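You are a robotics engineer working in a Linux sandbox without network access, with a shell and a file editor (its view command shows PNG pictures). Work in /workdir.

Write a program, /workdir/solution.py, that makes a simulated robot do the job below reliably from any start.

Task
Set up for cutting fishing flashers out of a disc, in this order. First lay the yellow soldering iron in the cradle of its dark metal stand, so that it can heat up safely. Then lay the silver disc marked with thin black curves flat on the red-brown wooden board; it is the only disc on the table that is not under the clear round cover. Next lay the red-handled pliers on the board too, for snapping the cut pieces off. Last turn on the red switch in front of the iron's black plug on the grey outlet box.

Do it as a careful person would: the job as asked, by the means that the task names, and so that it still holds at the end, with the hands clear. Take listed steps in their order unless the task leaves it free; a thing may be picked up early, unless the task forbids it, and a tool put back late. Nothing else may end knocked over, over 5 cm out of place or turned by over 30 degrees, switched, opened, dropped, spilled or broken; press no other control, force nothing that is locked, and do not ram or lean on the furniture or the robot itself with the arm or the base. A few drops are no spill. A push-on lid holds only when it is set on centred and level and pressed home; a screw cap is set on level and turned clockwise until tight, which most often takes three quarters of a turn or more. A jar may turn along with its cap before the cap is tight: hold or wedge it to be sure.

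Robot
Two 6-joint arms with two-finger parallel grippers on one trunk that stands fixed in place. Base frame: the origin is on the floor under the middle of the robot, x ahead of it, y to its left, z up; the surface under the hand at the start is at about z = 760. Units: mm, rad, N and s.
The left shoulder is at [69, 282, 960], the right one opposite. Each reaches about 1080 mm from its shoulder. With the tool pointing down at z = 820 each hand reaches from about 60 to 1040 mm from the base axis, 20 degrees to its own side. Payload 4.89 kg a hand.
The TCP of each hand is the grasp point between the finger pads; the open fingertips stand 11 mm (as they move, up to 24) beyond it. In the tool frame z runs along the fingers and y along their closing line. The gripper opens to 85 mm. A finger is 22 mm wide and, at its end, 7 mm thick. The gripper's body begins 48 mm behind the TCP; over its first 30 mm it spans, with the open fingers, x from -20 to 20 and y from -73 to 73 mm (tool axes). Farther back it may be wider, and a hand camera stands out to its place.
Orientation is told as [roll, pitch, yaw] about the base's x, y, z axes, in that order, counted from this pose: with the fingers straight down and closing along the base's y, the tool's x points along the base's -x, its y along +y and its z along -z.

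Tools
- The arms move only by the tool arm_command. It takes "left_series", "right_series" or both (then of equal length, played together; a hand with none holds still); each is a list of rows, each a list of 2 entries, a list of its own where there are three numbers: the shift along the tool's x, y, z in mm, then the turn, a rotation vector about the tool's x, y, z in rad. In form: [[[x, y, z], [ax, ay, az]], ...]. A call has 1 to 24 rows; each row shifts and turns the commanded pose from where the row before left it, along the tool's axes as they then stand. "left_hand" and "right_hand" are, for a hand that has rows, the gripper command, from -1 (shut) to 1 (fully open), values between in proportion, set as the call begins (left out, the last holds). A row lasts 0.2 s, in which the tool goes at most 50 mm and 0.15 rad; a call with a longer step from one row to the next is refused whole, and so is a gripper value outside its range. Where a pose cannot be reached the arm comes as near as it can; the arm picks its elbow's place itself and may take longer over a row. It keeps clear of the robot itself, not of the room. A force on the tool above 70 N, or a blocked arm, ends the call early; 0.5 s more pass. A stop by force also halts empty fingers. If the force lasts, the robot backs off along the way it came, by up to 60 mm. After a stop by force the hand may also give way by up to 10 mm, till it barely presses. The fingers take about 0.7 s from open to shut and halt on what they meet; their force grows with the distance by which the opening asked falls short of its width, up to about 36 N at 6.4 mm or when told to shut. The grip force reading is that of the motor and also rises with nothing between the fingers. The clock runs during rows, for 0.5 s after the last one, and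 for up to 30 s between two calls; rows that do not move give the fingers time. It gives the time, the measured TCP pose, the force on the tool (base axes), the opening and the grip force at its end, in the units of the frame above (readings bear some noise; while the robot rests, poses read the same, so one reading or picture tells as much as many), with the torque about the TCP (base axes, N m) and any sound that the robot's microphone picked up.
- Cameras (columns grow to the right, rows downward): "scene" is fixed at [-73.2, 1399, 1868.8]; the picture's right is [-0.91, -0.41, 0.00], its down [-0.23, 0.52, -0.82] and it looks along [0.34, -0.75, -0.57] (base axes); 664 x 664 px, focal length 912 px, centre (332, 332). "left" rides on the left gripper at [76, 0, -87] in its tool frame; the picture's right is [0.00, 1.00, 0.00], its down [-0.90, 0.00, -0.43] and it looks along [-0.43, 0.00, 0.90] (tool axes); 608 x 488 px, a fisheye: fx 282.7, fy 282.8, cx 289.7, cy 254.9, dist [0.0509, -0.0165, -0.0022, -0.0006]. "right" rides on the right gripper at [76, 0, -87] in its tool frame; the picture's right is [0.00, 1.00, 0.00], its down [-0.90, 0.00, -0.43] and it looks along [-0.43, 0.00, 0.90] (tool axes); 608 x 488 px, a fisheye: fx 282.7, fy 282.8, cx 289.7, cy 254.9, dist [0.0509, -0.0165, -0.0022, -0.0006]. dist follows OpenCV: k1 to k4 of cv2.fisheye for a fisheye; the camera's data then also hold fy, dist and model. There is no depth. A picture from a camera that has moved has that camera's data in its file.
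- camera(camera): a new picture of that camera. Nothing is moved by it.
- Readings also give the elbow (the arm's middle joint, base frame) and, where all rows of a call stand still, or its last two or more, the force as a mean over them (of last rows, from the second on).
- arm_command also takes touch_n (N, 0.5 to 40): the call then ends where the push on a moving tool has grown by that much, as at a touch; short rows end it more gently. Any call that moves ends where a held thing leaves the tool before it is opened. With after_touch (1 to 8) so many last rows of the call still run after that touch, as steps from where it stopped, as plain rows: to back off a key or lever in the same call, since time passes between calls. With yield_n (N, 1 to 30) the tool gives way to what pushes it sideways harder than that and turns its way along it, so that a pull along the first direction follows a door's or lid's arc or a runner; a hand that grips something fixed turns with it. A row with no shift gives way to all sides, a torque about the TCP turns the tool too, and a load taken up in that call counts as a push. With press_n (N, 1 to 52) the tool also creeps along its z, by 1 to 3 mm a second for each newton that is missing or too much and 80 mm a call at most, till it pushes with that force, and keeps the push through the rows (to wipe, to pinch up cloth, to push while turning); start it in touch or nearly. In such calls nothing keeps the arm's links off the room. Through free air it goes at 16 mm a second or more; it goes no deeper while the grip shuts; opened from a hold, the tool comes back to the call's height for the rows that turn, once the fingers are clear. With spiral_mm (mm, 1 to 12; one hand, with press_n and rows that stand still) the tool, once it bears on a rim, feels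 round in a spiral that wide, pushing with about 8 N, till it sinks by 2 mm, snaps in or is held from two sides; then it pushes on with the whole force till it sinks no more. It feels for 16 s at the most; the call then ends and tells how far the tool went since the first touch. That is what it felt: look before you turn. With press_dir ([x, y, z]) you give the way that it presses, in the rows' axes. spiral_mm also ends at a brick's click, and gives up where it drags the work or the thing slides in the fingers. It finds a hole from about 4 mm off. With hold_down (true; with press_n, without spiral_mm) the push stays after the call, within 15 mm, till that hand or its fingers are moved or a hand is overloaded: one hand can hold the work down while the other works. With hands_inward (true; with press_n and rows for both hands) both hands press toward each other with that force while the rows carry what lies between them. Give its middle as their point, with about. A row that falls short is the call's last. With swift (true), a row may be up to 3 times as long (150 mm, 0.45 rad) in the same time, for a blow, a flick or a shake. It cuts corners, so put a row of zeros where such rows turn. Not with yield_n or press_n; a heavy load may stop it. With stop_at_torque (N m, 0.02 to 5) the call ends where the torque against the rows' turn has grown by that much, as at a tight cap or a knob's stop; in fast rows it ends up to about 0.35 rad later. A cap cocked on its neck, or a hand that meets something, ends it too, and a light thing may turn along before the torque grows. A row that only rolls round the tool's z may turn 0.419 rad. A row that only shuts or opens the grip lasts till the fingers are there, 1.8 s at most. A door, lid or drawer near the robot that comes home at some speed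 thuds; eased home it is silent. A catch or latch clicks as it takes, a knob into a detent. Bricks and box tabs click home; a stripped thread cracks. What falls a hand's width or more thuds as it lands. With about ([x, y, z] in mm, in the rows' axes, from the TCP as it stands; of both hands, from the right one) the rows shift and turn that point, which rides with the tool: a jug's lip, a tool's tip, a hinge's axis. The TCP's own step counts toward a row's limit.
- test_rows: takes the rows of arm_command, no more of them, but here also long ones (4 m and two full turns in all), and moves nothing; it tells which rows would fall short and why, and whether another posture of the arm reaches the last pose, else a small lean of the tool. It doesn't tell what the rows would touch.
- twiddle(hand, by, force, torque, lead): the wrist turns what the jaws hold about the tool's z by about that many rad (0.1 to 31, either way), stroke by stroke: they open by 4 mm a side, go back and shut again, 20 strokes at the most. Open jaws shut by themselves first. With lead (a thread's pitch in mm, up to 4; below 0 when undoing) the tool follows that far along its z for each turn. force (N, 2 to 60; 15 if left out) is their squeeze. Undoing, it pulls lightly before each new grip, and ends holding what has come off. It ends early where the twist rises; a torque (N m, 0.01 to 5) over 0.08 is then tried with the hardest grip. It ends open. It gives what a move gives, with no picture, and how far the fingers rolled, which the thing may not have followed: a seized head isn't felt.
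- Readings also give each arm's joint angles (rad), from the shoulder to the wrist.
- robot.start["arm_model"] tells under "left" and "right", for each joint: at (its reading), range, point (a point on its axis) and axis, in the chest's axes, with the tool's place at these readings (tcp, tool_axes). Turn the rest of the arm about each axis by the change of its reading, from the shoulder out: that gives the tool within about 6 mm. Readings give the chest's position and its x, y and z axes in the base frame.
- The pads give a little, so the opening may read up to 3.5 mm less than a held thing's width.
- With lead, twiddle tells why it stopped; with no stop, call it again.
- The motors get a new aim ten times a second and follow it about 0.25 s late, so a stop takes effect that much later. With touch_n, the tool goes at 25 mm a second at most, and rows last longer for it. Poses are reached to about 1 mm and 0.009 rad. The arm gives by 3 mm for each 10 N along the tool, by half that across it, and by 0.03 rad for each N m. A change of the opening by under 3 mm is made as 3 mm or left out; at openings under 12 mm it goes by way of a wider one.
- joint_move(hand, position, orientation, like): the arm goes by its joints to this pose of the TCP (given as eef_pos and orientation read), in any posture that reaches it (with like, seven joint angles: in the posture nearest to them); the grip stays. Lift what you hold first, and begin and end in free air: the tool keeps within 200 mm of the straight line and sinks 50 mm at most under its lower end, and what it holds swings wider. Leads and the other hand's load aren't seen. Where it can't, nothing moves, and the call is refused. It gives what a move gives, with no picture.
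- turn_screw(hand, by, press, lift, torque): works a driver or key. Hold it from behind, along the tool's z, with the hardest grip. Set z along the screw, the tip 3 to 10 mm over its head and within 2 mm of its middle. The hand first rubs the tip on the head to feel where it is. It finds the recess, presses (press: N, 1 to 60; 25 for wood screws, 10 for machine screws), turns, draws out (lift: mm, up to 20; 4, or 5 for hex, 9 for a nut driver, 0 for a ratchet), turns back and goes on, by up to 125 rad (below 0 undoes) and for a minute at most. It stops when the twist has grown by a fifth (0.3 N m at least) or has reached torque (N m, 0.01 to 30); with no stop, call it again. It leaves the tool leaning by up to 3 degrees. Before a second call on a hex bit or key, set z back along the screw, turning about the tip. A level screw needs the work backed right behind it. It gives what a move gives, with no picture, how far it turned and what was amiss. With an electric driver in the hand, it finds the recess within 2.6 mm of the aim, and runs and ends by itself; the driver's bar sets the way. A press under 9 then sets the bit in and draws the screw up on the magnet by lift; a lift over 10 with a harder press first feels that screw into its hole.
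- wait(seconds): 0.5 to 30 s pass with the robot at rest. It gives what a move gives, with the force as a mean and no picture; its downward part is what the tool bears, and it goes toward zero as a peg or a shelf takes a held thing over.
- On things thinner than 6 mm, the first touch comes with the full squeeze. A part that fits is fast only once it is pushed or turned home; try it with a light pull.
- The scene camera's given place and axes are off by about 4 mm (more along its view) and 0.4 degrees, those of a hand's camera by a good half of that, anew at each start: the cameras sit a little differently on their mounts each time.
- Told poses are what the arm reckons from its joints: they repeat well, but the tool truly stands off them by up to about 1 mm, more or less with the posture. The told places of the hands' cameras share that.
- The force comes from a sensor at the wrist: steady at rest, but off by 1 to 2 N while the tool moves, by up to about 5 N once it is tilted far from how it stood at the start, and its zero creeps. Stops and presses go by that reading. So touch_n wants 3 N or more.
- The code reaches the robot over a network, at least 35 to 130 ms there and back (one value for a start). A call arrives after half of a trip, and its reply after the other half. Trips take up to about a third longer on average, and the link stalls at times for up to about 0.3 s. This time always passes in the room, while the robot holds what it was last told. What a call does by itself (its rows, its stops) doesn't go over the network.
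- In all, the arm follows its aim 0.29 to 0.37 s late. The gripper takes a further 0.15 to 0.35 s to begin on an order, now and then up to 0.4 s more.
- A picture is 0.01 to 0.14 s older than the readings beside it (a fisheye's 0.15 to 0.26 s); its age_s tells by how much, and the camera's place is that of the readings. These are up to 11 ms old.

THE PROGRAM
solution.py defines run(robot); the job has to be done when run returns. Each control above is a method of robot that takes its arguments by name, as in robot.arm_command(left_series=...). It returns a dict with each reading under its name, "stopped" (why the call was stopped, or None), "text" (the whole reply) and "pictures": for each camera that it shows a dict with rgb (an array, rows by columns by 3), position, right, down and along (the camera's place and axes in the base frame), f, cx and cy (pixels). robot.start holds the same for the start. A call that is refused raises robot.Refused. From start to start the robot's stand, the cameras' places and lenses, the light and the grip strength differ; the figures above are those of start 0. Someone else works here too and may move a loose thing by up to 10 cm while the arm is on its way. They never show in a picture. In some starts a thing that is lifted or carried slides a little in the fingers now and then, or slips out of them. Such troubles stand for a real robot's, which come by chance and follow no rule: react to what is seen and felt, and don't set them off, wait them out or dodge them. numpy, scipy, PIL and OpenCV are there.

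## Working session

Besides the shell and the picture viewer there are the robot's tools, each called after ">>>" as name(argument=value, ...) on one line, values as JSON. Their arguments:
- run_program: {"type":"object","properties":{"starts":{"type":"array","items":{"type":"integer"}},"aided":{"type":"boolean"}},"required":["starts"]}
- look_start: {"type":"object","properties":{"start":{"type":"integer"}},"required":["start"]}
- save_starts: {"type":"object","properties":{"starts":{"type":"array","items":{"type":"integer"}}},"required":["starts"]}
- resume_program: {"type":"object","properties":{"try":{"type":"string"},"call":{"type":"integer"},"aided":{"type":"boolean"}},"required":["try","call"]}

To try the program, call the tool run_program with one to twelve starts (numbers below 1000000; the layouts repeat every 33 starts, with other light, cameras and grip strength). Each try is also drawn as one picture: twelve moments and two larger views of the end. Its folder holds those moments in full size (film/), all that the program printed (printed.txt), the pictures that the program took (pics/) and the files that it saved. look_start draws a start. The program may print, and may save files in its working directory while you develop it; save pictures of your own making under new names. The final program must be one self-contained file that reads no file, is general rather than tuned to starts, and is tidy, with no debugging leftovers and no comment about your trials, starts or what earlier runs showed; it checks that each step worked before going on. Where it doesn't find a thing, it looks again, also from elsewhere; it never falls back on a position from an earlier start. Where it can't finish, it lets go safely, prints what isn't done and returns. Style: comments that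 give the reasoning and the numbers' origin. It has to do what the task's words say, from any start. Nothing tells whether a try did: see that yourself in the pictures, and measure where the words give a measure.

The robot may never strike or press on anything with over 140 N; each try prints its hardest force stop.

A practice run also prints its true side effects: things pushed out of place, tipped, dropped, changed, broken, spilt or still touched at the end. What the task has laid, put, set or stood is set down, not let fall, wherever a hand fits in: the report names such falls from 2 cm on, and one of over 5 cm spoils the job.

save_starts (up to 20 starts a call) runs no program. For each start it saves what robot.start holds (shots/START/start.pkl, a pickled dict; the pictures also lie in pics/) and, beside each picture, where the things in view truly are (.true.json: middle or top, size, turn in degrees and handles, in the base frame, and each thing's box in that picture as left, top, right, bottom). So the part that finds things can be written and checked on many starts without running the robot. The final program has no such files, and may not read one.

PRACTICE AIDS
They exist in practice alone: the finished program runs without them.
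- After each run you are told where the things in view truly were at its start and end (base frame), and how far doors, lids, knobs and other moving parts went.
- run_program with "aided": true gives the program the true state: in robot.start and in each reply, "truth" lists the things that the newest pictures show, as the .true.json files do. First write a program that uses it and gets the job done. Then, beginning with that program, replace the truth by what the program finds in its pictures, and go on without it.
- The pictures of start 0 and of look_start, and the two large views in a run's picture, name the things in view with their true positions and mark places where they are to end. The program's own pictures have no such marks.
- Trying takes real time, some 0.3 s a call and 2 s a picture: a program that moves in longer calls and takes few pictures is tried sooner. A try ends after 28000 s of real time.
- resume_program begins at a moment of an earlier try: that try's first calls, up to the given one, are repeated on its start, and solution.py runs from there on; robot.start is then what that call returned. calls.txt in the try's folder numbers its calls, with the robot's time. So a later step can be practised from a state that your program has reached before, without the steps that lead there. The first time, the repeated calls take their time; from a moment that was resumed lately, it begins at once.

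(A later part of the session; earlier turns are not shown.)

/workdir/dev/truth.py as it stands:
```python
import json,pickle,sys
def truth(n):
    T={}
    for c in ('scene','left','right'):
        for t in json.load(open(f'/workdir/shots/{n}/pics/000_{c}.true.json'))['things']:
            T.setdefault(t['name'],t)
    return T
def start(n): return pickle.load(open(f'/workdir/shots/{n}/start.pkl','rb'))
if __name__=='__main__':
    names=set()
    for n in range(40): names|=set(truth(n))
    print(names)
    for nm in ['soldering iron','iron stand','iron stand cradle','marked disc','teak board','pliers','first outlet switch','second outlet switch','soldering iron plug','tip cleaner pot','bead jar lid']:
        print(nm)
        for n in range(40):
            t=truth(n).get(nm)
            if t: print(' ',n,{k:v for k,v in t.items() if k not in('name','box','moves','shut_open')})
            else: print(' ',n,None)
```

```bash
cd /workdir; python3 dev/truth.py | cut -c1-200 | tail -n +206 | head -180
```

```text
  39 {'centre': [700.0, 285.0, 766.0], 'size': [400.0, 300.0, 12.0], 'yaw': -90.0, 'tilt': 0, 'foot_top_z': [760.0, 772.0]}
pliers
  0 {'centre': [623.0, -393.0, 768.0], 'size': [173.0, 40.0, 16.0], 'yaw': -72.0, 'tilt': 1, 'foot_top_z': [758.0, 777.0], 'handles': [[618.0, -353.0, 767.0]]}
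  1 {'centre': [573.0, -393.0, 768.0], 'size': [173.0, 40.0, 16.0], 'yaw': -72.0, 'tilt': 1, 'foot_top_z': [758.0, 777.0], 'handles': [[568.0, -353.0, 767.0]]}
  2 {'centre': [673.0, -493.0, 768.0], 'size': [173.0, 40.0, 16.0], 'yaw': -72.0, 'tilt': 1, 'foot_top_z': [758.0, 777.0], 'handles': [[668.0, -453.0, 767.0]]}
  3 {'centre': [723.0, -443.0, 768.0], 'size': [173.0, 40.0, 16.0], 'yaw': -72.0, 'tilt': 1, 'foot_top_z': [758.0, 777.0], 'handles': [[718.0, -403.0, 767.0]]}
  4 {'centre': [673.0, -443.0, 768.0], 'size': [173.0, 40.0, 16.0], 'yaw': -72.0, 'tilt': 1, 'foot_top_z': [758.0, 777.0], 'handles': [[668.0, -403.0, 767.0]]}
  5 {'centre': [623.0, -293.0, 768.0], 'size': [173.0, 40.0, 16.0], 'yaw': -72.0, 'tilt': 1, 'foot_top_z': [758.0, 777.0], 'handles': [[618.0, -253.0, 767.0]]}
  6 {'centre': [623.0, -443.0, 768.0], 'size': [173.0, 40.0, 16.0], 'yaw': -72.0, 'tilt': 1, 'foot_top_z': [758.0, 777.0], 'handles': [[618.0, -403.0, 767.0]]}
  7 {'centre': [673.0, -343.0, 768.0], 'size': [173.0, 40.0, 16.0], 'yaw': -72.0, 'tilt': 1, 'foot_top_z': [758.0, 777.0], 'handles': [[668.0, -303.0, 767.0]]}
  8 {'centre': [623.0, -343.0, 768.0], 'size': [173.0, 40.0, 16.0], 'yaw': -72.0, 'tilt': 1, 'foot_top_z': [758.0, 777.0], 'handles': [[618.0, -303.0, 767.0]]}
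  9 {'centre': [673.0, -393.0, 768.0], 'size': [173.0, 40.0, 16.0], 'yaw': -72.0, 'tilt': 1, 'foot_top_z': [758.0, 777.0], 'handles': [[668.0, -352.0, 767.0]]}
  10 {'centre': [623.0, -393.0, 768.0], 'size': [173.0, 40.0, 16.0], 'yaw': -72.0, 'tilt': 1, 'foot_top_z': [758.0, 777.0], 'handles': [[618.0, -353.0, 767.0]]}
  11 {'centre': [573.0, -393.0, 768.0], 'size': [173.0, 40.0, 16.0], 'yaw': -72.0, 'tilt': 1, 'foot_top_z': [758.0, 777.0], 'handles': [[568.0, -353.0, 767.0]]}
  12 {'centre': [673.0, -493.0, 768.0], 'size': [173.0, 40.0, 16.0], 'yaw': -72.0, 'tilt': 1, 'foot_top_z': [758.0, 777.0], 'handles': [[668.0, -452.0, 767.0]]}
  13 {'centre': [723.0, -443.0, 768.0], 'size': [173.0, 40.0, 16.0], 'yaw': -72.0, 'tilt': 1, 'foot_top_z': [758.0, 777.0], 'handles': [[718.0, -403.0, 767.0]]}
  14 {'centre': [673.0, -443.0, 768.0], 'size': [173.0, 40.0, 16.0], 'yaw': -72.0, 'tilt': 1, 'foot_top_z': [758.0, 777.0], 'handles': [[668.0, -403.0, 767.0]]}
  15 {'centre': [623.0, -293.0, 768.0], 'size': [173.0, 40.0, 16.0], 'yaw': -72.0, 'tilt': 1, 'foot_top_z': [758.0, 777.0], 'handles': [[618.0, -253.0, 767.0]]}
  16 {'centre': [623.0, -443.0, 768.0], 'size': [173.0, 40.0, 16.0], 'yaw': -72.0, 'tilt': 1, 'foot_top_z': [758.0, 777.0], 'handles': [[618.0, -403.0, 767.0]]}
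  17 {'centre': [673.0, -343.0, 768.0], 'size': [173.0, 40.0, 16.0], 'yaw': -72.0, 'tilt': 1, 'foot_top_z': [758.0, 777.0], 'handles': [[668.0, -303.0, 767.0]]}
  18 {'centre': [623.0, -343.0, 768.0], 'size': [173.0, 40.0, 16.0], 'yaw': -72.0, 'tilt': 1, 'foot_top_z': [758.0, 777.0], 'handles': [[618.0, -303.0, 767.0]]}
  19 {'centre': [673.0, -393.0, 768.0], 'size': [173.0, 40.0, 16.0], 'yaw': -72.0, 'tilt': 1, 'foot_top_z': [758.0, 777.0], 'handles': [[668.0, -353.0, 767.0]]}
  20 {'centre': [723.0, -443.0, 768.0], 'size': [173.0, 40.0, 16.0], 'yaw': -72.0, 'tilt': 1, 'foot_top_z': [758.0, 777.0], 'handles': [[718.0, -403.0, 767.0]]}
  21 {'centre': [673.0, -443.0, 768.0], 'size': [173.0, 40.0, 16.0], 'yaw': -72.0, 'tilt': 1, 'foot_top_z': [758.0, 777.0], 'handles': [[668.0, -403.0, 767.0]]}
  22 {'centre': [623.0, -293.0, 768.0], 'size': [173.0, 40.0, 16.0], 'yaw': -72.0, 'tilt': 1, 'foot_top_z': [758.0, 777.0], 'handles': [[618.0, -253.0, 767.0]]}
  23 {'centre': [623.0, -443.0, 768.0], 'size': [173.0, 40.0, 16.0], 'yaw': -72.0, 'tilt': 1, 'foot_top_z': [758.0, 777.0], 'handles': [[618.0, -402.0, 767.0]]}
  24 {'centre': [673.0, -343.0, 768.0], 'size': [173.0, 40.0, 16.0], 'yaw': -72.0, 'tilt': 1, 'foot_top_z': [758.0, 777.0], 'handles': [[668.0, -303.0, 767.0]]}
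  25 {'centre': [623.0, -343.0, 768.0], 'size': [173.0, 40.0, 16.0], 'yaw': -72.0, 'tilt': 1, 'foot_top_z': [758.0, 777.0], 'handles': [[618.0, -303.0, 767.0]]}
  26 {'centre': [673.0, -393.0, 768.0], 'size': [173.0, 40.0, 16.0], 'yaw': -72.0, 'tilt': 1, 'foot_top_z': [758.0, 777.0], 'handles': [[668.0, -353.0, 767.0]]}
  27 {'centre': [623.0, -443.0, 768.0], 'size': [173.0, 40.0, 16.0], 'yaw': -72.0, 'tilt': 1, 'foot_top_z': [758.0, 777.0], 'handles': [[618.0, -403.0, 767.0]]}
  28 {'centre': [673.0, -343.0, 768.0], 'size': [173.0, 40.0, 16.0], 'yaw': -72.0, 'tilt': 1, 'foot_top_z': [758.0, 777.0], 'handles': [[668.0, -303.0, 767.0]]}
  29 {'centre': [623.0, -343.0, 768.0], 'size': [173.0, 40.0, 16.0], 'yaw': -72.0, 'tilt': 1, 'foot_top_z': [758.0, 777.0], 'handles': [[618.0, -303.0, 767.0]]}
  30 {'centre': [673.0, -393.0, 768.0], 'size': [173.0, 40.0, 16.0], 'yaw': -72.0, 'tilt': 1, 'foot_top_z': [758.0, 777.0], 'handles': [[668.0, -353.0, 767.0]]}
  31 {'centre': [623.0, -343.0, 768.0], 'size': [173.0, 40.0, 16.0], 'yaw': -72.0, 'tilt': 1, 'foot_top_z': [758.0, 777.0], 'handles': [[618.0, -303.0, 767.0]]}
  32 {'centre': [673.0, -393.0, 768.0], 'size': [173.0, 40.0, 16.0], 'yaw': -72.0, 'tilt': 1, 'foot_top_z': [758.0, 777.0], 'handles': [[668.0, -353.0, 767.0]]}
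  33 {'centre': [623.0, -393.0, 768.0], 'size': [173.0, 40.0, 16.0], 'yaw': -72.0, 'tilt': 1, 'foot_top_z': [758.0, 777.0], 'handles': [[618.0, -353.0, 767.0]]}
  34 {'centre': [573.0, -393.0, 768.0], 'size': [173.0, 40.0, 16.0], 'yaw': -72.0, 'tilt': 1, 'foot_top_z': [758.0, 777.0], 'handles': [[568.0, -353.0, 767.0]]}
  35 {'centre': [673.0, -493.0, 768.0], 'size': [173.0, 40.0, 16.0], 'yaw': -72.0, 'tilt': 1, 'foot_top_z': [758.0, 777.0], 'handles': [[668.0, -453.0, 767.0]]}
  36 {'centre': [723.0, -443.0, 768.0], 'size': [173.0, 40.0, 16.0], 'yaw': -72.0, 'tilt': 1, 'foot_top_z': [758.0, 777.0], 'handles': [[718.0, -402.0, 767.0]]}
  37 {'centre': [673.0, -443.0, 768.0], 'size': [173.0, 40.0, 16.0], 'yaw': -72.0, 'tilt': 1, 'foot_top_z': [758.0, 777.0], 'handles': [[668.0, -403.0, 767.0]]}
  38 {'centre': [623.0, -293.0, 768.0], 'size': [173.0, 40.0, 16.0], 'yaw': -72.0, 'tilt': 1, 'foot_top_z': [758.0, 777.0], 'handles': [[618.0, -253.0, 767.0]]}
  39 {'centre': [623.0, -443.0, 768.0], 'size': [173.0, 40.0, 16.0], 'yaw': -72.0, 'tilt': 1, 'foot_top_z': [758.0, 777.0], 'handles': [[618.0, -403.0, 767.0]]}
first outlet switch
  0 {'centre': [751.0, -247.0, 802.0], 'axis': [0.0, 1.0, 0.0], 'pivot': [752.0, -247.0, 799.0], 'now': -14.0}
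  1 {'centre': [701.0, -247.0, 802.0], 'axis': [0.0, 1.0, 0.0], 'pivot': [702.0, -247.0, 799.0], 'now': -14.0}
  2 {'centre': [801.0, -347.0, 802.0], 'axis': [0.0, 1.0, 0.0], 'pivot': [802.0, -347.0, 799.0], 'now': -14.0}
  3 {'centre': [851.0, -297.0, 802.0], 'axis': [0.0, 1.0, 0.0], 'pivot': [852.0, -297.0, 799.0], 'now': -14.0}
  4 {'centre': [801.0, -297.0, 802.0], 'axis': [0.0, 1.0, 0.0], 'pivot': [802.0, -297.0, 799.0], 'now': -14.0}
  5 {'centre': [751.0, -147.0, 802.0], 'axis': [0.0, 1.0, 0.0], 'pivot': [752.0, -147.0, 799.0], 'now': -14.0}
  6 {'centre': [751.0, -297.0, 802.0], 'axis': [0.0, 1.0, 0.0], 'pivot': [752.0, -297.0, 799.0], 'now': -14.0}
  7 {'centre': [801.0, -197.0, 802.0], 'axis': [0.0, 1.0, 0.0], 'pivot': [802.0, -197.0, 799.0], 'now': -14.0}
  8 {'centre': [751.0, -197.0, 802.0], 'axis': [0.0, 1.0, 0.0], 'pivot': [752.0, -197.0, 799.0], 'now': -14.0}
  9 {'centre': [801.0, -247.0, 802.0], 'axis': [0.0, 1.0, 0.0], 'pivot': [802.0, -247.0, 799.0], 'now': -14.0}
  10 {'centre': [751.0, -247.0, 802.0], 'axis': [0.0, 1.0, 0.0], 'pivot': [752.0, -247.0, 799.0], 'now': -14.0}
  11 {'centre': [701.0, -247.0, 802.0], 'axis': [0.0, 1.0, 0.0], 'pivot': [702.0, -247.0, 799.0], 'now': -14.0}
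  12 {'centre': [801.0, -347.0, 802.0], 'axis': [0.0, 1.0, 0.0], 'pivot': [802.0, -347.0, 799.0], 'now': -14.0}
  13 {'centre': [851.0, -297.0, 802.0], 'axis': [0.0, 1.0, 0.0], 'pivot': [852.0, -297.0, 799.0], 'now': -14.0}
  14 {'centre': [801.0, -297.0, 802.0], 'axis': [0.0, 1.0, 0.0], 'pivot': [802.0, -297.0, 799.0], 'now': -14.0}
  15 {'centre': [751.0, -147.0, 802.0], 'axis': [0.0, 1.0, 0.0], 'pivot': [752.0, -147.0, 799.0], 'now': -14.0}
  16 {'centre': [751.0, -297.0, 802.0], 'axis': [0.0, 1.0, 0.0], 'pivot': [752.0, -297.0, 799.0], 'now': -14.0}
  17 {'centre': [801.0, -197.0, 802.0], 'axis': [0.0, 1.0, 0.0], 'pivot': [802.0, -197.0, 799.0], 'now': -14.0}
  18 {'centre': [751.0, -197.0, 802.0], 'axis': [0.0, 1.0, 0.0], 'pivot': [752.0, -197.0, 799.0], 'now': -14.0}
  19 {'centre': [801.0, -247.0, 802.0], 'axis': [0.0, 1.0, 0.0], 'pivot': [802.0, -247.0, 799.0], 'now': -14.0}
  20 {'centre': [851.0, -297.0, 802.0], 'axis': [0.0, 1.0, 0.0], 'pivot': [852.0, -297.0, 799.0], 'now': -14.0}
  21 {'centre': [801.0, -297.0, 802.0], 'axis': [0.0, 1.0, 0.0], 'pivot': [802.0, -297.0, 799.0], 'now': -14.0}
  22 {'centre': [751.0, -147.0, 802.0], 'axis': [0.0, 1.0, 0.0], 'pivot': [752.0, -147.0, 799.0], 'now': -14.0}
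  23 {'centre': [751.0, -297.0, 802.0], 'axis': [0.0, 1.0, 0.0], 'pivot': [752.0, -297.0, 799.0], 'now': -14.0}
  24 {'centre': [801.0, -197.0, 802.0], 'axis': [0.0, 1.0, 0.0], 'pivot': [802.0, -197.0, 799.0], 'now': -14.0}
  25 {'centre': [751.0, -197.0, 802.0], 'axis': [0.0, 1.0, 0.0], 'pivot': [752.0, -197.0, 799.0], 'now': -14.0}
  26 {'centre': [801.0, -247.0, 802.0], 'axis': [0.0, 1.0, 0.0], 'pivot': [802.0, -247.0, 799.0], 'now': -14.0}
  27 {'centre': [751.0, -297.0, 802.0], 'axis': [0.0, 1.0, 0.0], 'pivot': [752.0, -297.0, 799.0], 'now': -14.0}
  28 {'centre': [801.0, -197.0, 802.0], 'axis': [0.0, 1.0, 0.0], 'pivot': [802.0, -197.0, 799.0], 'now': -14.0}
  29 {'centre': [751.0, -197.0, 802.0], 'axis': [0.0, 1.0, 0.0], 'pivot': [752.0, -197.0, 799.0], 'now': -14.0}
  30 {'centre': [801.0, -247.0, 802.0], 'axis': [0.0, 1.0, 0.0], 'pivot': [802.0, -247.0, 799.0], 'now': -14.0}
  31 {'centre': [751.0, -197.0, 802.0], 'axis': [0.0, 1.0, 0.0], 'pivot': [752.0, -197.0, 799.0], 'now': -14.0}
  32 {'centre': [801.0, -247.0, 802.0], 'axis': [0.0, 1.0, 0.0], 'pivot': [802.0, -247.0, 799.0], 'now': -14.0}
  33 {'centre': [751.0, -247.0, 802.0], 'axis': [0.0, 1.0, 0.0], 'pivot': [752.0, -247.0, 799.0], 'now': -14.0}
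  34 {'centre': [701.0, -247.0, 802.0], 'axis': [0.0, 1.0, 0.0], 'pivot': [702.0, -247.0, 799.0], 'now': -14.0}
  35 {'centre': [801.0, -347.0, 802.0], 'axis': [0.0, 1.0, 0.0], 'pivot': [802.0, -347.0, 799.0], 'now': -14.0}
  36 {'centre': [851.0, -297.0, 802.0], 'axis': [0.0, 1.0, 0.0], 'pivot': [852.0, -297.0, 799.0], 'now': -14.0}
  37 {'centre': [801.0, -297.0, 802.0], 'axis': [0.0, 1.0, 0.0], 'pivot': [802.0, -297.0, 799.0], 'now': -14.0}
  38 {'centre': [751.0, -147.0, 802.0], 'axis': [0.0, 1.0, 0.0], 'pivot': [752.0, -147.0, 799.0], 'now': -14.0}
  39 {'centre': [751.0, -297.0, 802.0], 'axis': [0.0, 1.0, 0.0], 'pivot': [752.0, -297.0, 799.0], 'now': -14.0}
second outlet switch
  0 {'centre': [751.0, -350.0, 802.0], 'axis': [0.0, 1.0, 0.0], 'pivot': [752.0, -350.0, 799.0], 'now': -14.0}
  1 {'centre': [701.0, -350.0, 802.0], 'axis': [0.0, 1.0, 0.0], 'pivot': [702.0, -350.0, 799.0], 'now': -14.0}
  2 {'centre': [801.0, -450.0, 802.0], 'axis': [0.0, 1.0, 0.0], 'pivot': [802.0, -450.0, 799.0], 'now': -14.0}
  3 {'centre': [851.0, -400.0, 802.0], 'axis': [0.0, 1.0, 0.0], 'pivot': [852.0, -400.0, 799.0], 'now': -14.0}
  4 {'centre': [801.0, -400.0, 802.0], 'axis': [0.0, 1.0, 0.0], 'pivot': [802.0, -400.0, 799.0], 'now': -14.0}
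  5 {'centre': [751.0, -250.0, 802.0], 'axis': [0.0, 1.0, 0.0], 'pivot': [752.0, -250.0, 799.0], 'now': -14.0}
  6 {'centre': [751.0, -400.0, 802.0], 'axis': [0.0, 1.0, 0.0], 'pivot': [752.0, -400.0, 799.0], 'now': -14.0}
  7 {'centre': [801.0, -300.0, 802.0], 'axis': [0.0, 1.0, 0.0], 'pivot': [802.0, -300.0, 799.0], 'now': -14.0}
  8 {'centre': [751.0, -300.0, 802.0], 'axis': [0.0, 1.0, 0.0], 'pivot': [752.0, -300.0, 799.0], 'now': -14.0}
  9 {'centre': [801.0, -350.0, 802.0], 'axis': [0.0, 1.0, 0.0], 'pivot': [802.0, -350.0, 799.0], 'now': -14.0}
  10 {'centre': [751.0, -350.0, 802.0], 'axis': [0.0, 1.0, 0.0], 'pivot': [752.0, -350.0, 799.0], 'now': -14.0}
  11 {'centre': [701.0, -350.0, 802.0], 'axis': [0.0, 1.0, 0.0], 'pivot': [702.0, -350.0, 799.0], 'now': -14.0}
  12 {'centre': [801.0, -450.0, 802.0], 'axis': [0.0, 1.0, 0.0], 'pivot': [802.0, -450.0, 799.0], 'now': -14.0}
  13 {'centre': [851.0, -400.0, 802.0], 'axis': [0.0, 1.0, 0.0], 'pivot': [852.0, -400.0, 799.0], 'now': -14.0}
  14 {'centre': [801.0, -400.0, 802.0], 'axis': [0.0, 1.0, 0.0], 'pivot': [802.0, -400.0, 799.0], 'now': -14.0}
  15 {'centre': [751.0, -250.0, 802.0], 'axis': [0.0, 1.0, 0.0], 'pivot': [752.0, -250.0, 799.0], 'now': -14.0}
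  16 {'centre': [751.0, -400.0, 802.0], 'axis': [0.0, 1.0, 0.0], 'pivot': [752.0, -400.0, 799.0], 'now': -14.0}
  17 {'centre': [801.0, -300.0, 802.0], 'axis': [0.0, 1.0, 0.0], 'pivot': [802.0, -300.0, 799.0], 'now': -14.0}
  18 {'centre': [751.0, -300.0, 802.0], 'axis': [0.0, 1.0, 0.0], 'pivot': [752.0, -300.0, 799.0], 'now': -14.0}
  19 {'centre': [801.0, -350.0, 802.0], 'axis': [0.0, 1.0, 0.0], 'pivot': [802.0, -350.0, 799.0], 'now': -14.0}
  20 {'centre': [851.0, -400.0, 802.0], 'axis': [0.0, 1.0, 0.0], 'pivot': [852.0, -400.0, 799.0], 'now': -14.0}
  21 {'centre': [801.0, -400.0, 802.0], 'axis': [0.0, 1.0, 0.0], 'pivot': [802.0, -400.0, 799.0], 'now': -14.0}
  22 {'centre': [751.0, -250.0, 802.0], 'axis': [0.0, 1.0, 0.0], 'pivot': [752.0, -250.0, 799.0], 'now': -14.0}
  23 {'centre': [751.0, -400.0, 802.0], 'axis': [0.0, 1.0, 0.0], 'pivot': [752.0, -400.0, 799.0], 'now': -14.0}
  24 {'centre': [801.0, -300.0, 802.0], 'axis': [0.0, 1.0, 0.0], 'pivot': [802.0, -300.0, 799.0], 'now': -14.0}
  25 {'centre': [751.0, -300.0, 802.0], 'axis': [0.0, 1.0, 0.0], 'pivot': [752.0, -300.0, 799.0], 'now': -14.0}
  26 {'centre': [801.0, -350.0, 802.0], 'axis': [0.0, 1.0, 0.0], 'pivot': [802.0, -350.0, 799.0], 'now': -14.0}
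  27 {'centre': [751.0, -400.0, 802.0], 'axis': [0.0, 1.0, 0.0], 'pivot': [752.0, -400.0, 799.0], 'now': -14.0}
  28 {'centre': [801.0, -300.0, 802.0], 'axis': [0.0, 1.0, 0.0], 'pivot': [802.0, -300.0, 799.0], 'now': -14.0}
  29 {'centre': [751.0, -300.0, 802.0], 'axis': [0.0, 1.0, 0.0], 'pivot': [752.0, -300.0, 799.0], 'now': -14.0}
  30 {'centre': [801.0, -350.0, 802.0], 'axis': [0.0, 1.0, 0.0], 'pivot': [802.0, -350.0, 799.0], 'now': -14.0}
  31 {'centre': [751.0, -300.0, 802.0], 'axis': [0.0, 1.0, 0.0], 'pivot': [752.0, -300.0, 799.0], 'now': -14.0}
  32 {'centre': [801.0, -350.0, 802.0], 'axis': [0.0, 1.0, 0.0], 'pivot': [802.0, -350.0, 799.0], 'now': -14.0}
  33 {'centre': [751.0, -350.0, 802.0], 'axis': [0.0, 1.0, 0.0], 'pivot': [752.0, -350.0, 799.0], 'now': -14.0}
  34 {'centre': [701.0, -350.0, 802.0], 'axis': [0.0, 1.0, 0.0], 'pivot': [702.0, -350.0, 799.0], 'now': -14.0}
  35 {'centre': [801.0, -450.0, 802.0], 'axis': [0.0, 1.0, 0.0], 'pivot': [802.0, -450.0, 799.0], 'now': -14.0}
  36 {'centre': [851.0, -400.0, 802.0], 'axis': [0.0, 1.0, 0.0], 'pivot': [852.0, -400.0, 799.0], 'now': -14.0}
  37 {'centre': [801.0, -400.0, 802.0], 'axis': [0.0, 1.0, 0.0], 'pivot': [802.0, -400.0, 799.0], 'now': -14.0}
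  38 {'centre': [751.0, -250.0, 802.0], 'axis': [0.0, 1.0, 0.0], 'pivot': [752.0, -250.0, 799.0], 'now': -14.0}
  39 {'centre': [751.0, -400.0, 802.0], 'axis': [0.0, 1.0, 0.0], 'pivot': [752.0, -400.0, 799.0], 'now': -14.0}
soldering iron plug
  0 {'centre': [825.0, -247.0, 827.0], 'size': [36.0, 36.0, 57.0], 'yaw': -90.0, 'tilt': 0, 'foot_top_z': [798.0, 855.0]}
  1 {'centre': [775.0, -247.0, 827.0], 'size': [36.0, 36.0, 57.0], 'yaw': -90.0, 'tilt': 0, 'foot_top_z': [798.0, 855.0]}
  2 {'centre': [875.0, -347.0, 827.0], 'size': [36.0, 36.0, 57.0], 'yaw': -90.0, 'tilt': 0, 'foot_top_z': [798.0, 855.0]}
  3 {'centre': [925.0, -297.0, 827.0], 'size': [36.0, 36.0, 57.0], 'yaw': -90.0, 'tilt': 0, 'foot_top_z': [798.0, 855.0]}
  4 {'centre': [875.0, -297.0, 827.0], 'size': [36.0, 36.0, 57.0], 'yaw': -90.0, 'tilt': 0, 'foot_top_z': [798.0, 855.0]}
  5 {'centre': [825.0, -147.0, 827.0], 'size': [36.0, 36.0, 57.0], 'yaw': -90.0, 'tilt': 0, 'foot_top_z': [798.0, 855.0]}
  6 {'centre': [825.0, -297.0, 827.0], 'size': [36.0, 36.0, 57.0], 'yaw': -90.0, 'tilt': 0, 'foot_top_z': [798.0, 855.0]}
  7 {'centre': [875.0, -197.0, 827.0], 'size': [36.0, 36.0, 57.0], 'yaw': -90.0, 'tilt': 0, 'foot_top_z': [798.0, 855.0]}
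  8 {'centre': [825.0, -197.0, 827.0], 'size': [36.0, 36.0, 57.0], 'yaw': -90.0, 'tilt': 0, 'foot_top_z': [798.0, 855.0]}
  9 None
  10 {'centre': [825.0, -247.0, 827.0], 'size': [36.0, 36.0, 57.0], 'yaw': -90.0, 'tilt': 0, 'foot_top_z': [798.0, 855.0]}
  11 {'centre': [775.0, -247.0, 827.0], 'size': [36.0, 36.0, 57.0], 'yaw': -90.0, 'tilt': 0, 'foot_top_z': [798.0, 855.0]}
  12 {'centre': [875.0, -347.0, 827.0], 'size': [36.0, 36.0, 57.0], 'yaw': -90.0, 'tilt': 0, 'foot_top_z': [798.0, 855.0]}
  13 {'centre': [925.0, -297.0, 827.0], 'size': [36.0, 36.0, 57.0], 'yaw': -90.0, 'tilt': 0, 'foot_top_z': [798.0, 855.0]}
  14 None
  15 {'centre': [825.0, -147.0, 827.0], 'size': [36.0, 36.0, 57.0], 'yaw': -90.0, 'tilt': 0, 'foot_top_z': [798.0, 855.0]}
  16 {'centre': [825.0, -297.0, 827.0], 'size': [36.0, 36.0, 57.0], 'yaw': -90.0, 'tilt': 0, 'foot_top_z': [798.0, 855.0]}
  17 {'centre': [875.0, -197.0, 827.0], 'size': [36.0, 36.0, 57.0], 'yaw': -90.0, 'tilt': 0, 'foot_top_z': [798.0, 855.0]}
  18 {'centre': [825.0, -197.0, 827.0], 'size': [36.0, 36.0, 57.0], 'yaw': -90.0, 'tilt': 0, 'foot_top_z': [798.0, 855.0]}
  19 {'centre': [875.0, -247.0, 827.0], 'size': [36.0, 36.0, 57.0], 'yaw': -90.0, 'tilt': 0, 'foot_top_z': [798.0, 855.0]}
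  20 {'centre': [925.0, -297.0, 827.0], 'size': [36.0, 36.0, 57.0], 'yaw': -90.0, 'tilt': 0, 'foot_top_z': [798.0, 855.0]}
  21 {'centre': [875.0, -297.0, 827.0], 'size': [36.0, 36.0, 57.0], 'yaw': -90.0, 'tilt': 0, 'foot_top_z': [798.0, 855.0]}
  22 {'centre': [825.0, -147.0, 827.0], 'size': [36.0, 36.0, 57.0], 'yaw': -90.0, 'tilt': 0, 'foot_top_z': [798.0, 855.0]}
  23 {'centre': [825.0, -297.0, 827.0], 'size': [36.0, 36.0, 57.0], 'yaw': -90.0, 'tilt': 0, 'foot_top_z': [798.0, 855.0]}
  24 {'centre': [875.0, -197.0, 827.0], 'size': [36.0, 36.0, 57.0], 'yaw': -90.0, 'tilt': 0, 'foot_top_z': [798.0, 855.0]}
  25 {'centre': [825.0, -197.0, 827.0], 'size': [36.0, 36.0, 57.0], 'yaw': -90.0, 'tilt': 0, 'foot_top_z': [798.0, 855.0]}
  26 {'centre': [875.0, -247.0, 827.0], 'size': [36.0, 36.0, 57.0], 'yaw': -90.0, 'tilt': 0, 'foot_top_z': [798.0, 855.0]}
  27 {'centre': [825.0, -297.0, 827.0], 'size': [36.0, 36.0, 57.0], 'yaw': -90.0, 'tilt': 0, 'foot_top_z': [798.0, 855.0]}
  28 {'centre': [875.0, -197.0, 827.0], 'size': [36.0, 36.0, 57.0], 'yaw': -90.0, 'tilt': 0, 'foot_top_z': [798.0, 855.0]}
  29 {'centre': [825.0, -197.0, 827.0], 'size': [36.0, 36.0, 57.0], 'yaw': -90.0, 'tilt': 0, 'foot_top_z': [798.0, 855.0]}
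  30 {'centre': [875.0, -247.0, 827.0], 'size': [36.0, 36.0, 57.0], 'yaw': -90.0, 'tilt': 0, 'foot_top_z': [798.0, 855.0]}
  31 {'centre': [825.0, -197.0, 827.0], 'size': [36.0, 36.0, 57.0], 'yaw': -90.0, 'tilt': 0, 'foot_top_z': [798.0, 855.0]}
  32 {'centre': [875.0, -247.0, 827.0], 'size': [36.0, 36.0, 57.0], 'yaw': -90.0, 'tilt': 0, 'foot_top_z': [798.0, 855.0]}
  33 {'centre': [825.0, -247.0, 827.0], 'size': [36.0, 36.0, 57.0], 'yaw': -90.0, 'tilt': 0, 'foot_top_z': [798.0, 855.0]}
  34 {'centre': [775.0, -247.0, 827.0], 'size': [36.0, 36.0, 57.0], 'yaw': -90.0, 'tilt': 0, 'foot_top_z': [798.0, 855.0]}
  35 {'centre': [875.0, -347.0, 827.0], 'size': [36.0, 36.0, 57.0], 'yaw': -90.0, 'tilt': 0, 'foot_top_z': [798.0, 855.0]}
  36 {'centre': [925.0, -297.0, 827.0], 'size': [36.0, 36.0, 57.0], 'yaw': -90.0, 'tilt': 0, 'foot_top_z': [798.0, 855.0]}
  37 None
  38 {'centre': [825.0, -147.0, 827.0], 'size': [36.0, 36.0, 57.0], 'yaw': -90.0, 'tilt': 0, 'foot_top_z': [798.0, 855.0]}
  39 {'centre': [825.0, -297.0, 827.0], 'size': [36.0, 36.0, 57.0], 'yaw': -90.0, 'tilt': 0, 'foot_top_z': [798.0, 855.0]}
tip cleaner pot
  0 {'centre': [605.0, -215.0, 779.0], 'size': [74.0, 72.0, 38.0], 'yaw': -70.0, 'tilt': 0, 'foot_top_z': [760.0, 798.0]}
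  1 {'centre': [555.0, -215.0, 779.0], 'size': [74.0, 72.0, 38.0], 'yaw': -70.0, 'tilt': 0, 'foot_top_z': [760.0, 798.0]}
  2 {'centre': [655.0, -315.0, 779.0], 'size': [74.0, 72.0, 38.0], 'yaw': -70.0, 'tilt': 0, 'foot_top_z': [760.0, 798.0]}
  3 {'centre': [705.0, -265.0, 779.0], 'size': [74.0, 72.0, 38.0], 'yaw': -70.0, 'tilt': 0, 'foot_top_z': [760.0, 798.0]}
  4 {'centre': [655.0, -265.0, 779.0], 'size': [74.0, 72.0, 38.0], 'yaw': -70.0, 'tilt': 0, 'foot_top_z': [760.0, 798.0]}
  5 {'centre': [605.0, -115.0, 779.0], 'size': [74.0, 72.0, 38.0], 'yaw': -70.0, 'tilt': 0, 'foot_top_z': [760.0, 798.0]}
  6 {'centre': [605.0, -265.0, 779.0], 'size': [74.0, 72.0, 38.0], 'yaw': -70.0, 'tilt': 0, 'foot_top_z': [760.0, 798.0]}
  7 {'centre': [655.0, -165.0, 779.0], 'size': [74.0, 72.0, 38.0], 'yaw': -70.0, 'tilt': 0, 'foot_top_z': [760.0, 798.0]}
  8 {'centre': [605.0, -165.0, 779.0], 'size': [74.0, 72.0, 38.0], 'yaw': -70.0, 'tilt': 0, 'foot_top_z': [760.0, 798.0]}
  9 {'centre': [655.0, -215.0, 779.0], 'size': [74.0, 72.0, 38.0], 'yaw': -70.0, 'tilt': 0, 'foot_top_z': [760.0, 798.0]}
  10 {'centre': [605.0, -215.0, 779.0], 'size': [74.0, 72.0, 38.0], 'yaw': -70.0, 'tilt': 0, 'foot_top_z': [760.0, 798.0]}
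  11 {'centre': [555.0, -215.0, 779.0], 'size': [74.0, 72.0, 38.0], 'yaw': -70.0, 'tilt': 0, 'foot_top_z': [760.0, 798.0]}
  12 {'centre': [655.0, -315.0, 779.0], 'size': [74.0, 72.0, 38.0], 'yaw': -70.0, 'tilt': 0, 'foot_top_z': [760.0, 798.0]}
  13 {'centre': [705.0, -265.0, 779.0], 'size': [74.0, 72.0, 38.0], 'yaw': -70.0, 'tilt': 0, 'foot_top_z': [760.0, 798.0]}
```

```bash
cd /workdir; cat > dev/m1.py <<'E'
import sys; sys.path.insert(0,'dev')
from truth import *
import numpy as np, cv2
from PIL import Image
for n in range(40):
    s=start(n); p=s['pictures']
    print(n, s['left_eef_pos'], s['right_eef_pos'], np.round(s['left_orientation'],2), p['scene']['position'], p['scene']['f'], p['scene']['rgb'].shape[:2], p['left']['rgb'].shape[:2],p['left']['f'],p['left']['cx'], s['chest position'])
ims=[start(n)['pictures']['scene']['rgb'] for n in (1,2,3,5,10,15)]
ims=[cv2.resize(i,(664,664)) for i in ims]
Image.fromarray(np.vstack([np.hstack(ims[:3]),np.hstack(ims[3:])])).save('out/a.png')
T={}
for n in range(40):
    t=truth(n); off=np.array(t['teak board']['centre'])-[700,335,766]
    for k,v in t.items():
        if k not in T and 'centre' in v: T[k]=(np.array(v['centre'])-off, v.get('size'), v.get('yaw'))
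for k,v in T.items(): print(k,v)
E
python3 dev/m1.py
```

```text
0 [658.6, 324.8, 1093.4] [515.4, -219.2, 1020.8] [0. 0. 0.] [ -73.2 1399.  1868.8] 912.2 (664, 664) (488, 608) 282.7 289.7 [-0.2, 0.0, 959.9]
1 [554.8, 224.3, 1023.8] [573.7, -275.2, 1033.3] [ 0.  0. -0.] [   7.7   48.9 2218. ] 912.2 (664, 664) (488, 608) 282.7 289.7 [0.1, -0.1, 960.2]
2 [525.3, 196.1, 1029.8] [667.5, -398.3, 1031.0] [0. 0. 0.] [  78.1  725.2 1319.9] 767.1 (664, 664) (488, 608) 282.7 289.7 [-0.0, -0.2, 960.0]
3 [591.2, 164.1, 1062.7] [683.9, -342.3, 1067.8] [ 0.  0. -0.] [ 286.2  182.  1869.8] 622.8 (664, 664) (488, 608) 282.7 289.7 [-0.0, -0.0, 960.0]
4 [610.8, 183.2, 1048.9] [625.0, -341.8, 1009.3] [0. 0. 0.] [ 177.5 -938.3 1120.1] 575.5 (664, 664) (488, 608) 282.7 289.7 [-0.1, 0.1, 960.0]
5 [575.5, 398.6, 1083.8] [637.8, -78.9, 1012.3] [ 0. -0.  0.] [ 136.3  192.7 1870.4] 635.9 (664, 664) (488, 608) 282.7 289.7 [0.1, 0.1, 959.9]
6 [576.8, 254.3, 1065.2] [606.4, -231.6, 1049.1] [ 0. -0.  0.] [ 174.1   18.9 1887. ] 621.6 (664, 664) (488, 608) 282.7 289.7 [-0.2, 0.2, 960.2]
7 [676.6, 355.6, 1066.9] [539.3, -153.2, 1087.2] [0. 0. 0.] [ 166.3  590.3 1710.4] 735.6 (664, 664) (488, 608) 282.7 289.7 [-0.1, 0.1, 960.1]
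8 [683.2, 298.2, 991.4] [602.4, -153.1, 1011.3] [-0. -0. -0.] [-201.1  905.5 2315.3] 912.2 (664, 664) (488, 608) 282.7 289.7 [0.1, -0.0, 960.0]
9 [690.8, 304.7, 1052.5] [526.8, -190.0, 1097.4] [0. 0. 0.] [  89.4  970.5 1793.4] 912.2 (664, 664) (488, 608) 282.7 289.7 [-0.0, -0.2, 960.0]
10 [692.2, 389.6, 1042.2] [601.4, -195.0, 1092.9] [0. 0. 0.] [ 199.1  246.6 1870.9] 710.9 (664, 664) (488, 608) 282.7 289.7 [-0.0, 0.1, 960.0]
11 [521.4, 206.1, 1094.2] [560.7, -275.3, 1000.5] [0. 0. 0.] [ 100.2  800.1 1474.9] 732.6 (664, 664) (488, 608) 282.7 289.7 [-0.1, 0.0, 960.1]
12 [606.5, 215.5, 1076.2] [536.4, -327.6, 999.5] [0. 0. 0.] [  71.7  671.  1410.6] 773.4 (664, 664) (488, 608) 282.7 289.7 [-0.1, 0.1, 959.9]
13 [621.0, 295.0, 1087.0] [609.0, -311.9, 1023.9] [0. 0. 0.] [ 218.1  -52.2 1866.2] 688.9 (664, 664) (488, 608) 282.7 289.7 [0.0, 0.2, 959.9]
14 [555.0, 217.5, 1066.6] [494.5, -263.8, 1090.4] [0. 0. 0.] [-290.3 1040.4 2050.5] 912.2 (664, 664) (488, 608) 282.7 289.7 [-0.0, 0.0, 960.1]
15 [616.9, 367.9, 1026.7] [601.0, -149.0, 1086.2] [ 0. -0.  0.] [-3.0000e-01  2.7550e+02  2.1862e+03] 845.7 (664, 664) (488, 608) 282.7 289.7 [0.2, -0.2, 960.0]
16 [524.1, 198.1, 1068.9] [680.5, -339.7, 1070.3] [ 0.  0. -0.] [ 181.6 -238.  1866.1] 555.9 (664, 664) (488, 608) 282.7 289.7 [-0.1, -0.1, 960.1]
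17 [639.8, 387.7, 1077.3] [678.9, -284.7, 1021.6] [0. 0. 0.] [ 230.4   23.  1888.5] 618.6 (664, 664) (488, 608) 282.7 289.7 [0.0, 0.0, 960.0]
18 [558.5, 258.0, 1001.5] [547.3, -121.8, 1033.5] [0. 0. 0.] [ -53.6  752.4 1430.7] 717.1 (664, 664) (488, 608) 282.7 289.7 [-0.2, 0.0, 960.0]
19 [566.1, 244.7, 998.0] [600.6, -177.8, 1076.1] [0. 0. 0.] [ 133.7  872.7 1283.2] 731.2 (664, 664) (488, 608) 282.7 289.7 [-0.0, -0.1, 960.0]
20 [628.9, 213.9, 997.5] [572.5, -278.5, 1083.2] [0. 0. 0.] [ 201.7 -777.  1469. ] 578.1 (664, 664) (488, 608) 282.7 289.7 [0.0, -0.1, 960.1]
21 [522.5, 203.6, 1097.1] [518.2, -212.5, 1074.0] [0. 0. 0.] [ -13.2 -693.5 1428.5] 656.4 (664, 664) (488, 608) 282.7 289.7 [-0.2, -0.0, 959.9]
22 [608.4, 392.2, 1065.8] [616.1, -84.2, 1021.2] [0. 0. 0.] [-195.  1243.  2096.8] 912.2 (664, 664) (488, 608) 282.7 289.7 [-0.2, -0.0, 960.0]
23 [595.7, 210.7, 1052.2] [621.4, -353.3, 1063.5] [0. 0. 0.] [ 138.9 -126.1 1869.3] 607.6 (664, 664) (488, 608) 282.7 289.7 [0.0, -0.1, 959.9]
24 [640.7, 285.5, 1014.3] [569.6, -178.7, 993.5] [0. 0. 0.] [-175.5  974.4 1644.1] 912.2 (664, 664) (488, 608) 282.7 289.7 [-0.1, -0.0, 960.1]
25 [635.5, 341.2, 1072.7] [659.7, -198.7, 995.4] [0. 0. 0.] [-212.6 1389.3 1857. ] 912.2 (664, 664) (488, 608) 282.7 289.7 [0.0, -0.0, 959.9]
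26 [671.7, 381.6, 1057.5] [620.5, -195.7, 1068.9] [-0.  0. -0.] [ 274.3  842.6 1455.7] 752.6 (664, 664) (488, 608) 282.7 289.7 [-0.0, -0.2, 960.0]
27 [652.4, 188.1, 1037.1] [500.4, -252.0, 1085.0] [0. 0. 0.] [-188.  1089.7 2106. ] 912.2 (664, 664) (488, 608) 282.7 289.7 [-0.0, 0.2, 960.1]
28 [661.1, 367.0, 1053.9] [534.5, -168.4, 1096.2] [ 0. -0. -0.] [ 239.2   61.1 1892.8] 678.6 (664, 664) (488, 608) 282.7 289.7 [-0.1, 0.1, 960.1]
29 [557.1, 284.4, 1007.1] [619.9, -133.0, 1041.0] [0. 0. 0.] [  54.7  221.9 2208.5] 912.2 (664, 664) (488, 608) 282.7 289.7 [-0.1, -0.1, 960.1]
30 [669.2, 327.3, 1045.1] [582.2, -253.0, 1031.8] [0. 0. 0.] [  79.4 1113.5 1593.5] 912.2 (664, 664) (488, 608) 282.7 289.7 [-0.0, -0.1, 959.8]
31 [628.2, 287.7, 996.5] [667.2, -260.1, 1004.0] [0. 0. 0.] [  60.6  945.8 1180.2] 709.6 (664, 664) (488, 608) 282.7 289.7 [0.1, -0.1, 960.0]
32 [508.6, 236.4, 1063.9] [620.4, -313.3, 1079.6] [0. 0. 0.] [ 245.3   44.  1895.1] 663.2 (664, 664) (488, 608) 282.7 289.7 [0.0, 0.0, 960.0]
33 [509.2, 233.9, 1090.2] [577.0, -201.8, 1054.0] [0. 0. 0.] [  65.   834.3 1346.1] 751.8 (664, 664) (488, 608) 282.7 289.7 [-0.1, -0.1, 960.0]
34 [644.2, 339.5, 1014.7] [682.9, -310.3, 1052.9] [0. 0. 0.] [ 145.7  158.5 1886.3] 662.6 (664, 664) (488, 608) 282.7 289.7 [-0.1, 0.0, 960.0]
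35 [548.8, 115.1, 1098.7] [595.5, -392.2, 1079.6] [0. 0. 0.] [ 200.7 -844.1 1478.3] 600.2 (664, 664) (488, 608) 282.7 289.7 [-0.1, -0.1, 960.1]
36 [537.9, 158.3, 1013.3] [528.8, -288.5, 1024.9] [0. 0. 0.] [  11.   686.8 1331.9] 717.1 (664, 664) (488, 608) 282.7 289.7 [0.0, -0.1, 959.9]
37 [639.5, 266.5, 1072.4] [516.6, -217.5, 1097.4] [0. 0. 0.] [  48.5 -745.9 1421.7] 541.8 (664, 664) (488, 608) 282.7 289.7 [-0.1, 0.1, 960.1]
38 [611.4, 336.1, 1003.9] [554.4, -85.9, 1071.0] [ 0. -0. -0.] [-204.6 1194.7 1374.7] 912.2 (664, 664) (488, 608) 282.7 289.7 [-0.1, 0.2, 959.9]
39 [611.9, 278.8, 1071.6] [574.8, -320.8, 1091.8] [0. 0. 0.] [ -37.9   12.3 2180. ] 813.6 (664, 664) (488, 608) 282.7 289.7 [0.1, 0.0, 960.1]
soldering iron (array([712., 103., 782.]), [224.0, 37.0, 37.0], -90.0)
marked disc (array([410., 270., 847.]), [120.0, 120.0, 1.0], -90.0)
teak board (array([700., 335., 766.]), [400.0, 300.0, 12.0], -90.0)
pliers (array([ 623., -393.,  768.]), [173.0, 40.0, 16.0], -72.0)
first outlet switch (array([ 751., -247.,  802.]), None, None)
brass wool (array([ 605., -215.,  785.]), [60.0, 60.0, 43.0], -70.0)
tip cleaner pot (array([ 605., -215.,  779.]), [74.0, 72.0, 38.0], -70.0)
iron stand (array([500.,   0., 787.]), [190.0, 75.0, 54.0], -90.0)
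second outlet switch (array([ 751., -350.,  802.]), None, None)
fume fan switch (array([960., 270., 916.]), None, None)
bead jar lid (array([410., 270., 839.]), [53.0, 52.0, 14.0], -90.0)
dusty carbon filter (array([919., 310., 854.]), [124.0, 10.0, 160.0], -90.0)
soldering iron plug (array([ 825., -247.,  827.]), [36.0, 36.0, 57.0], -90.0)
fishing line spool (array([ 966.,  420., 1300.]), [89.0, 89.0, 20.0], -71.0)
fume fan plug (array([ 825., -350.,  827.]), [36.0, 36.0, 57.0], -90.0)
bead jar (array([410., 270., 801.]), [62.0, 62.0, 83.0], -90.0)
third outlet switch (array([ 751., -453.,  802.]), None, None)
soldering iron cord (array([ 893., -112.,  784.]), None, None)
fume fan (array([948., 310., 835.]), [150.0, 85.0, 150.0], -90.0)
spindle cover (array([765., 635., 788.]), [135.0, 135.0, 47.0], -90.0)
spare disc (array([765., 635., 771.]), [120.0, 120.0, 1.0], -16.0)
```

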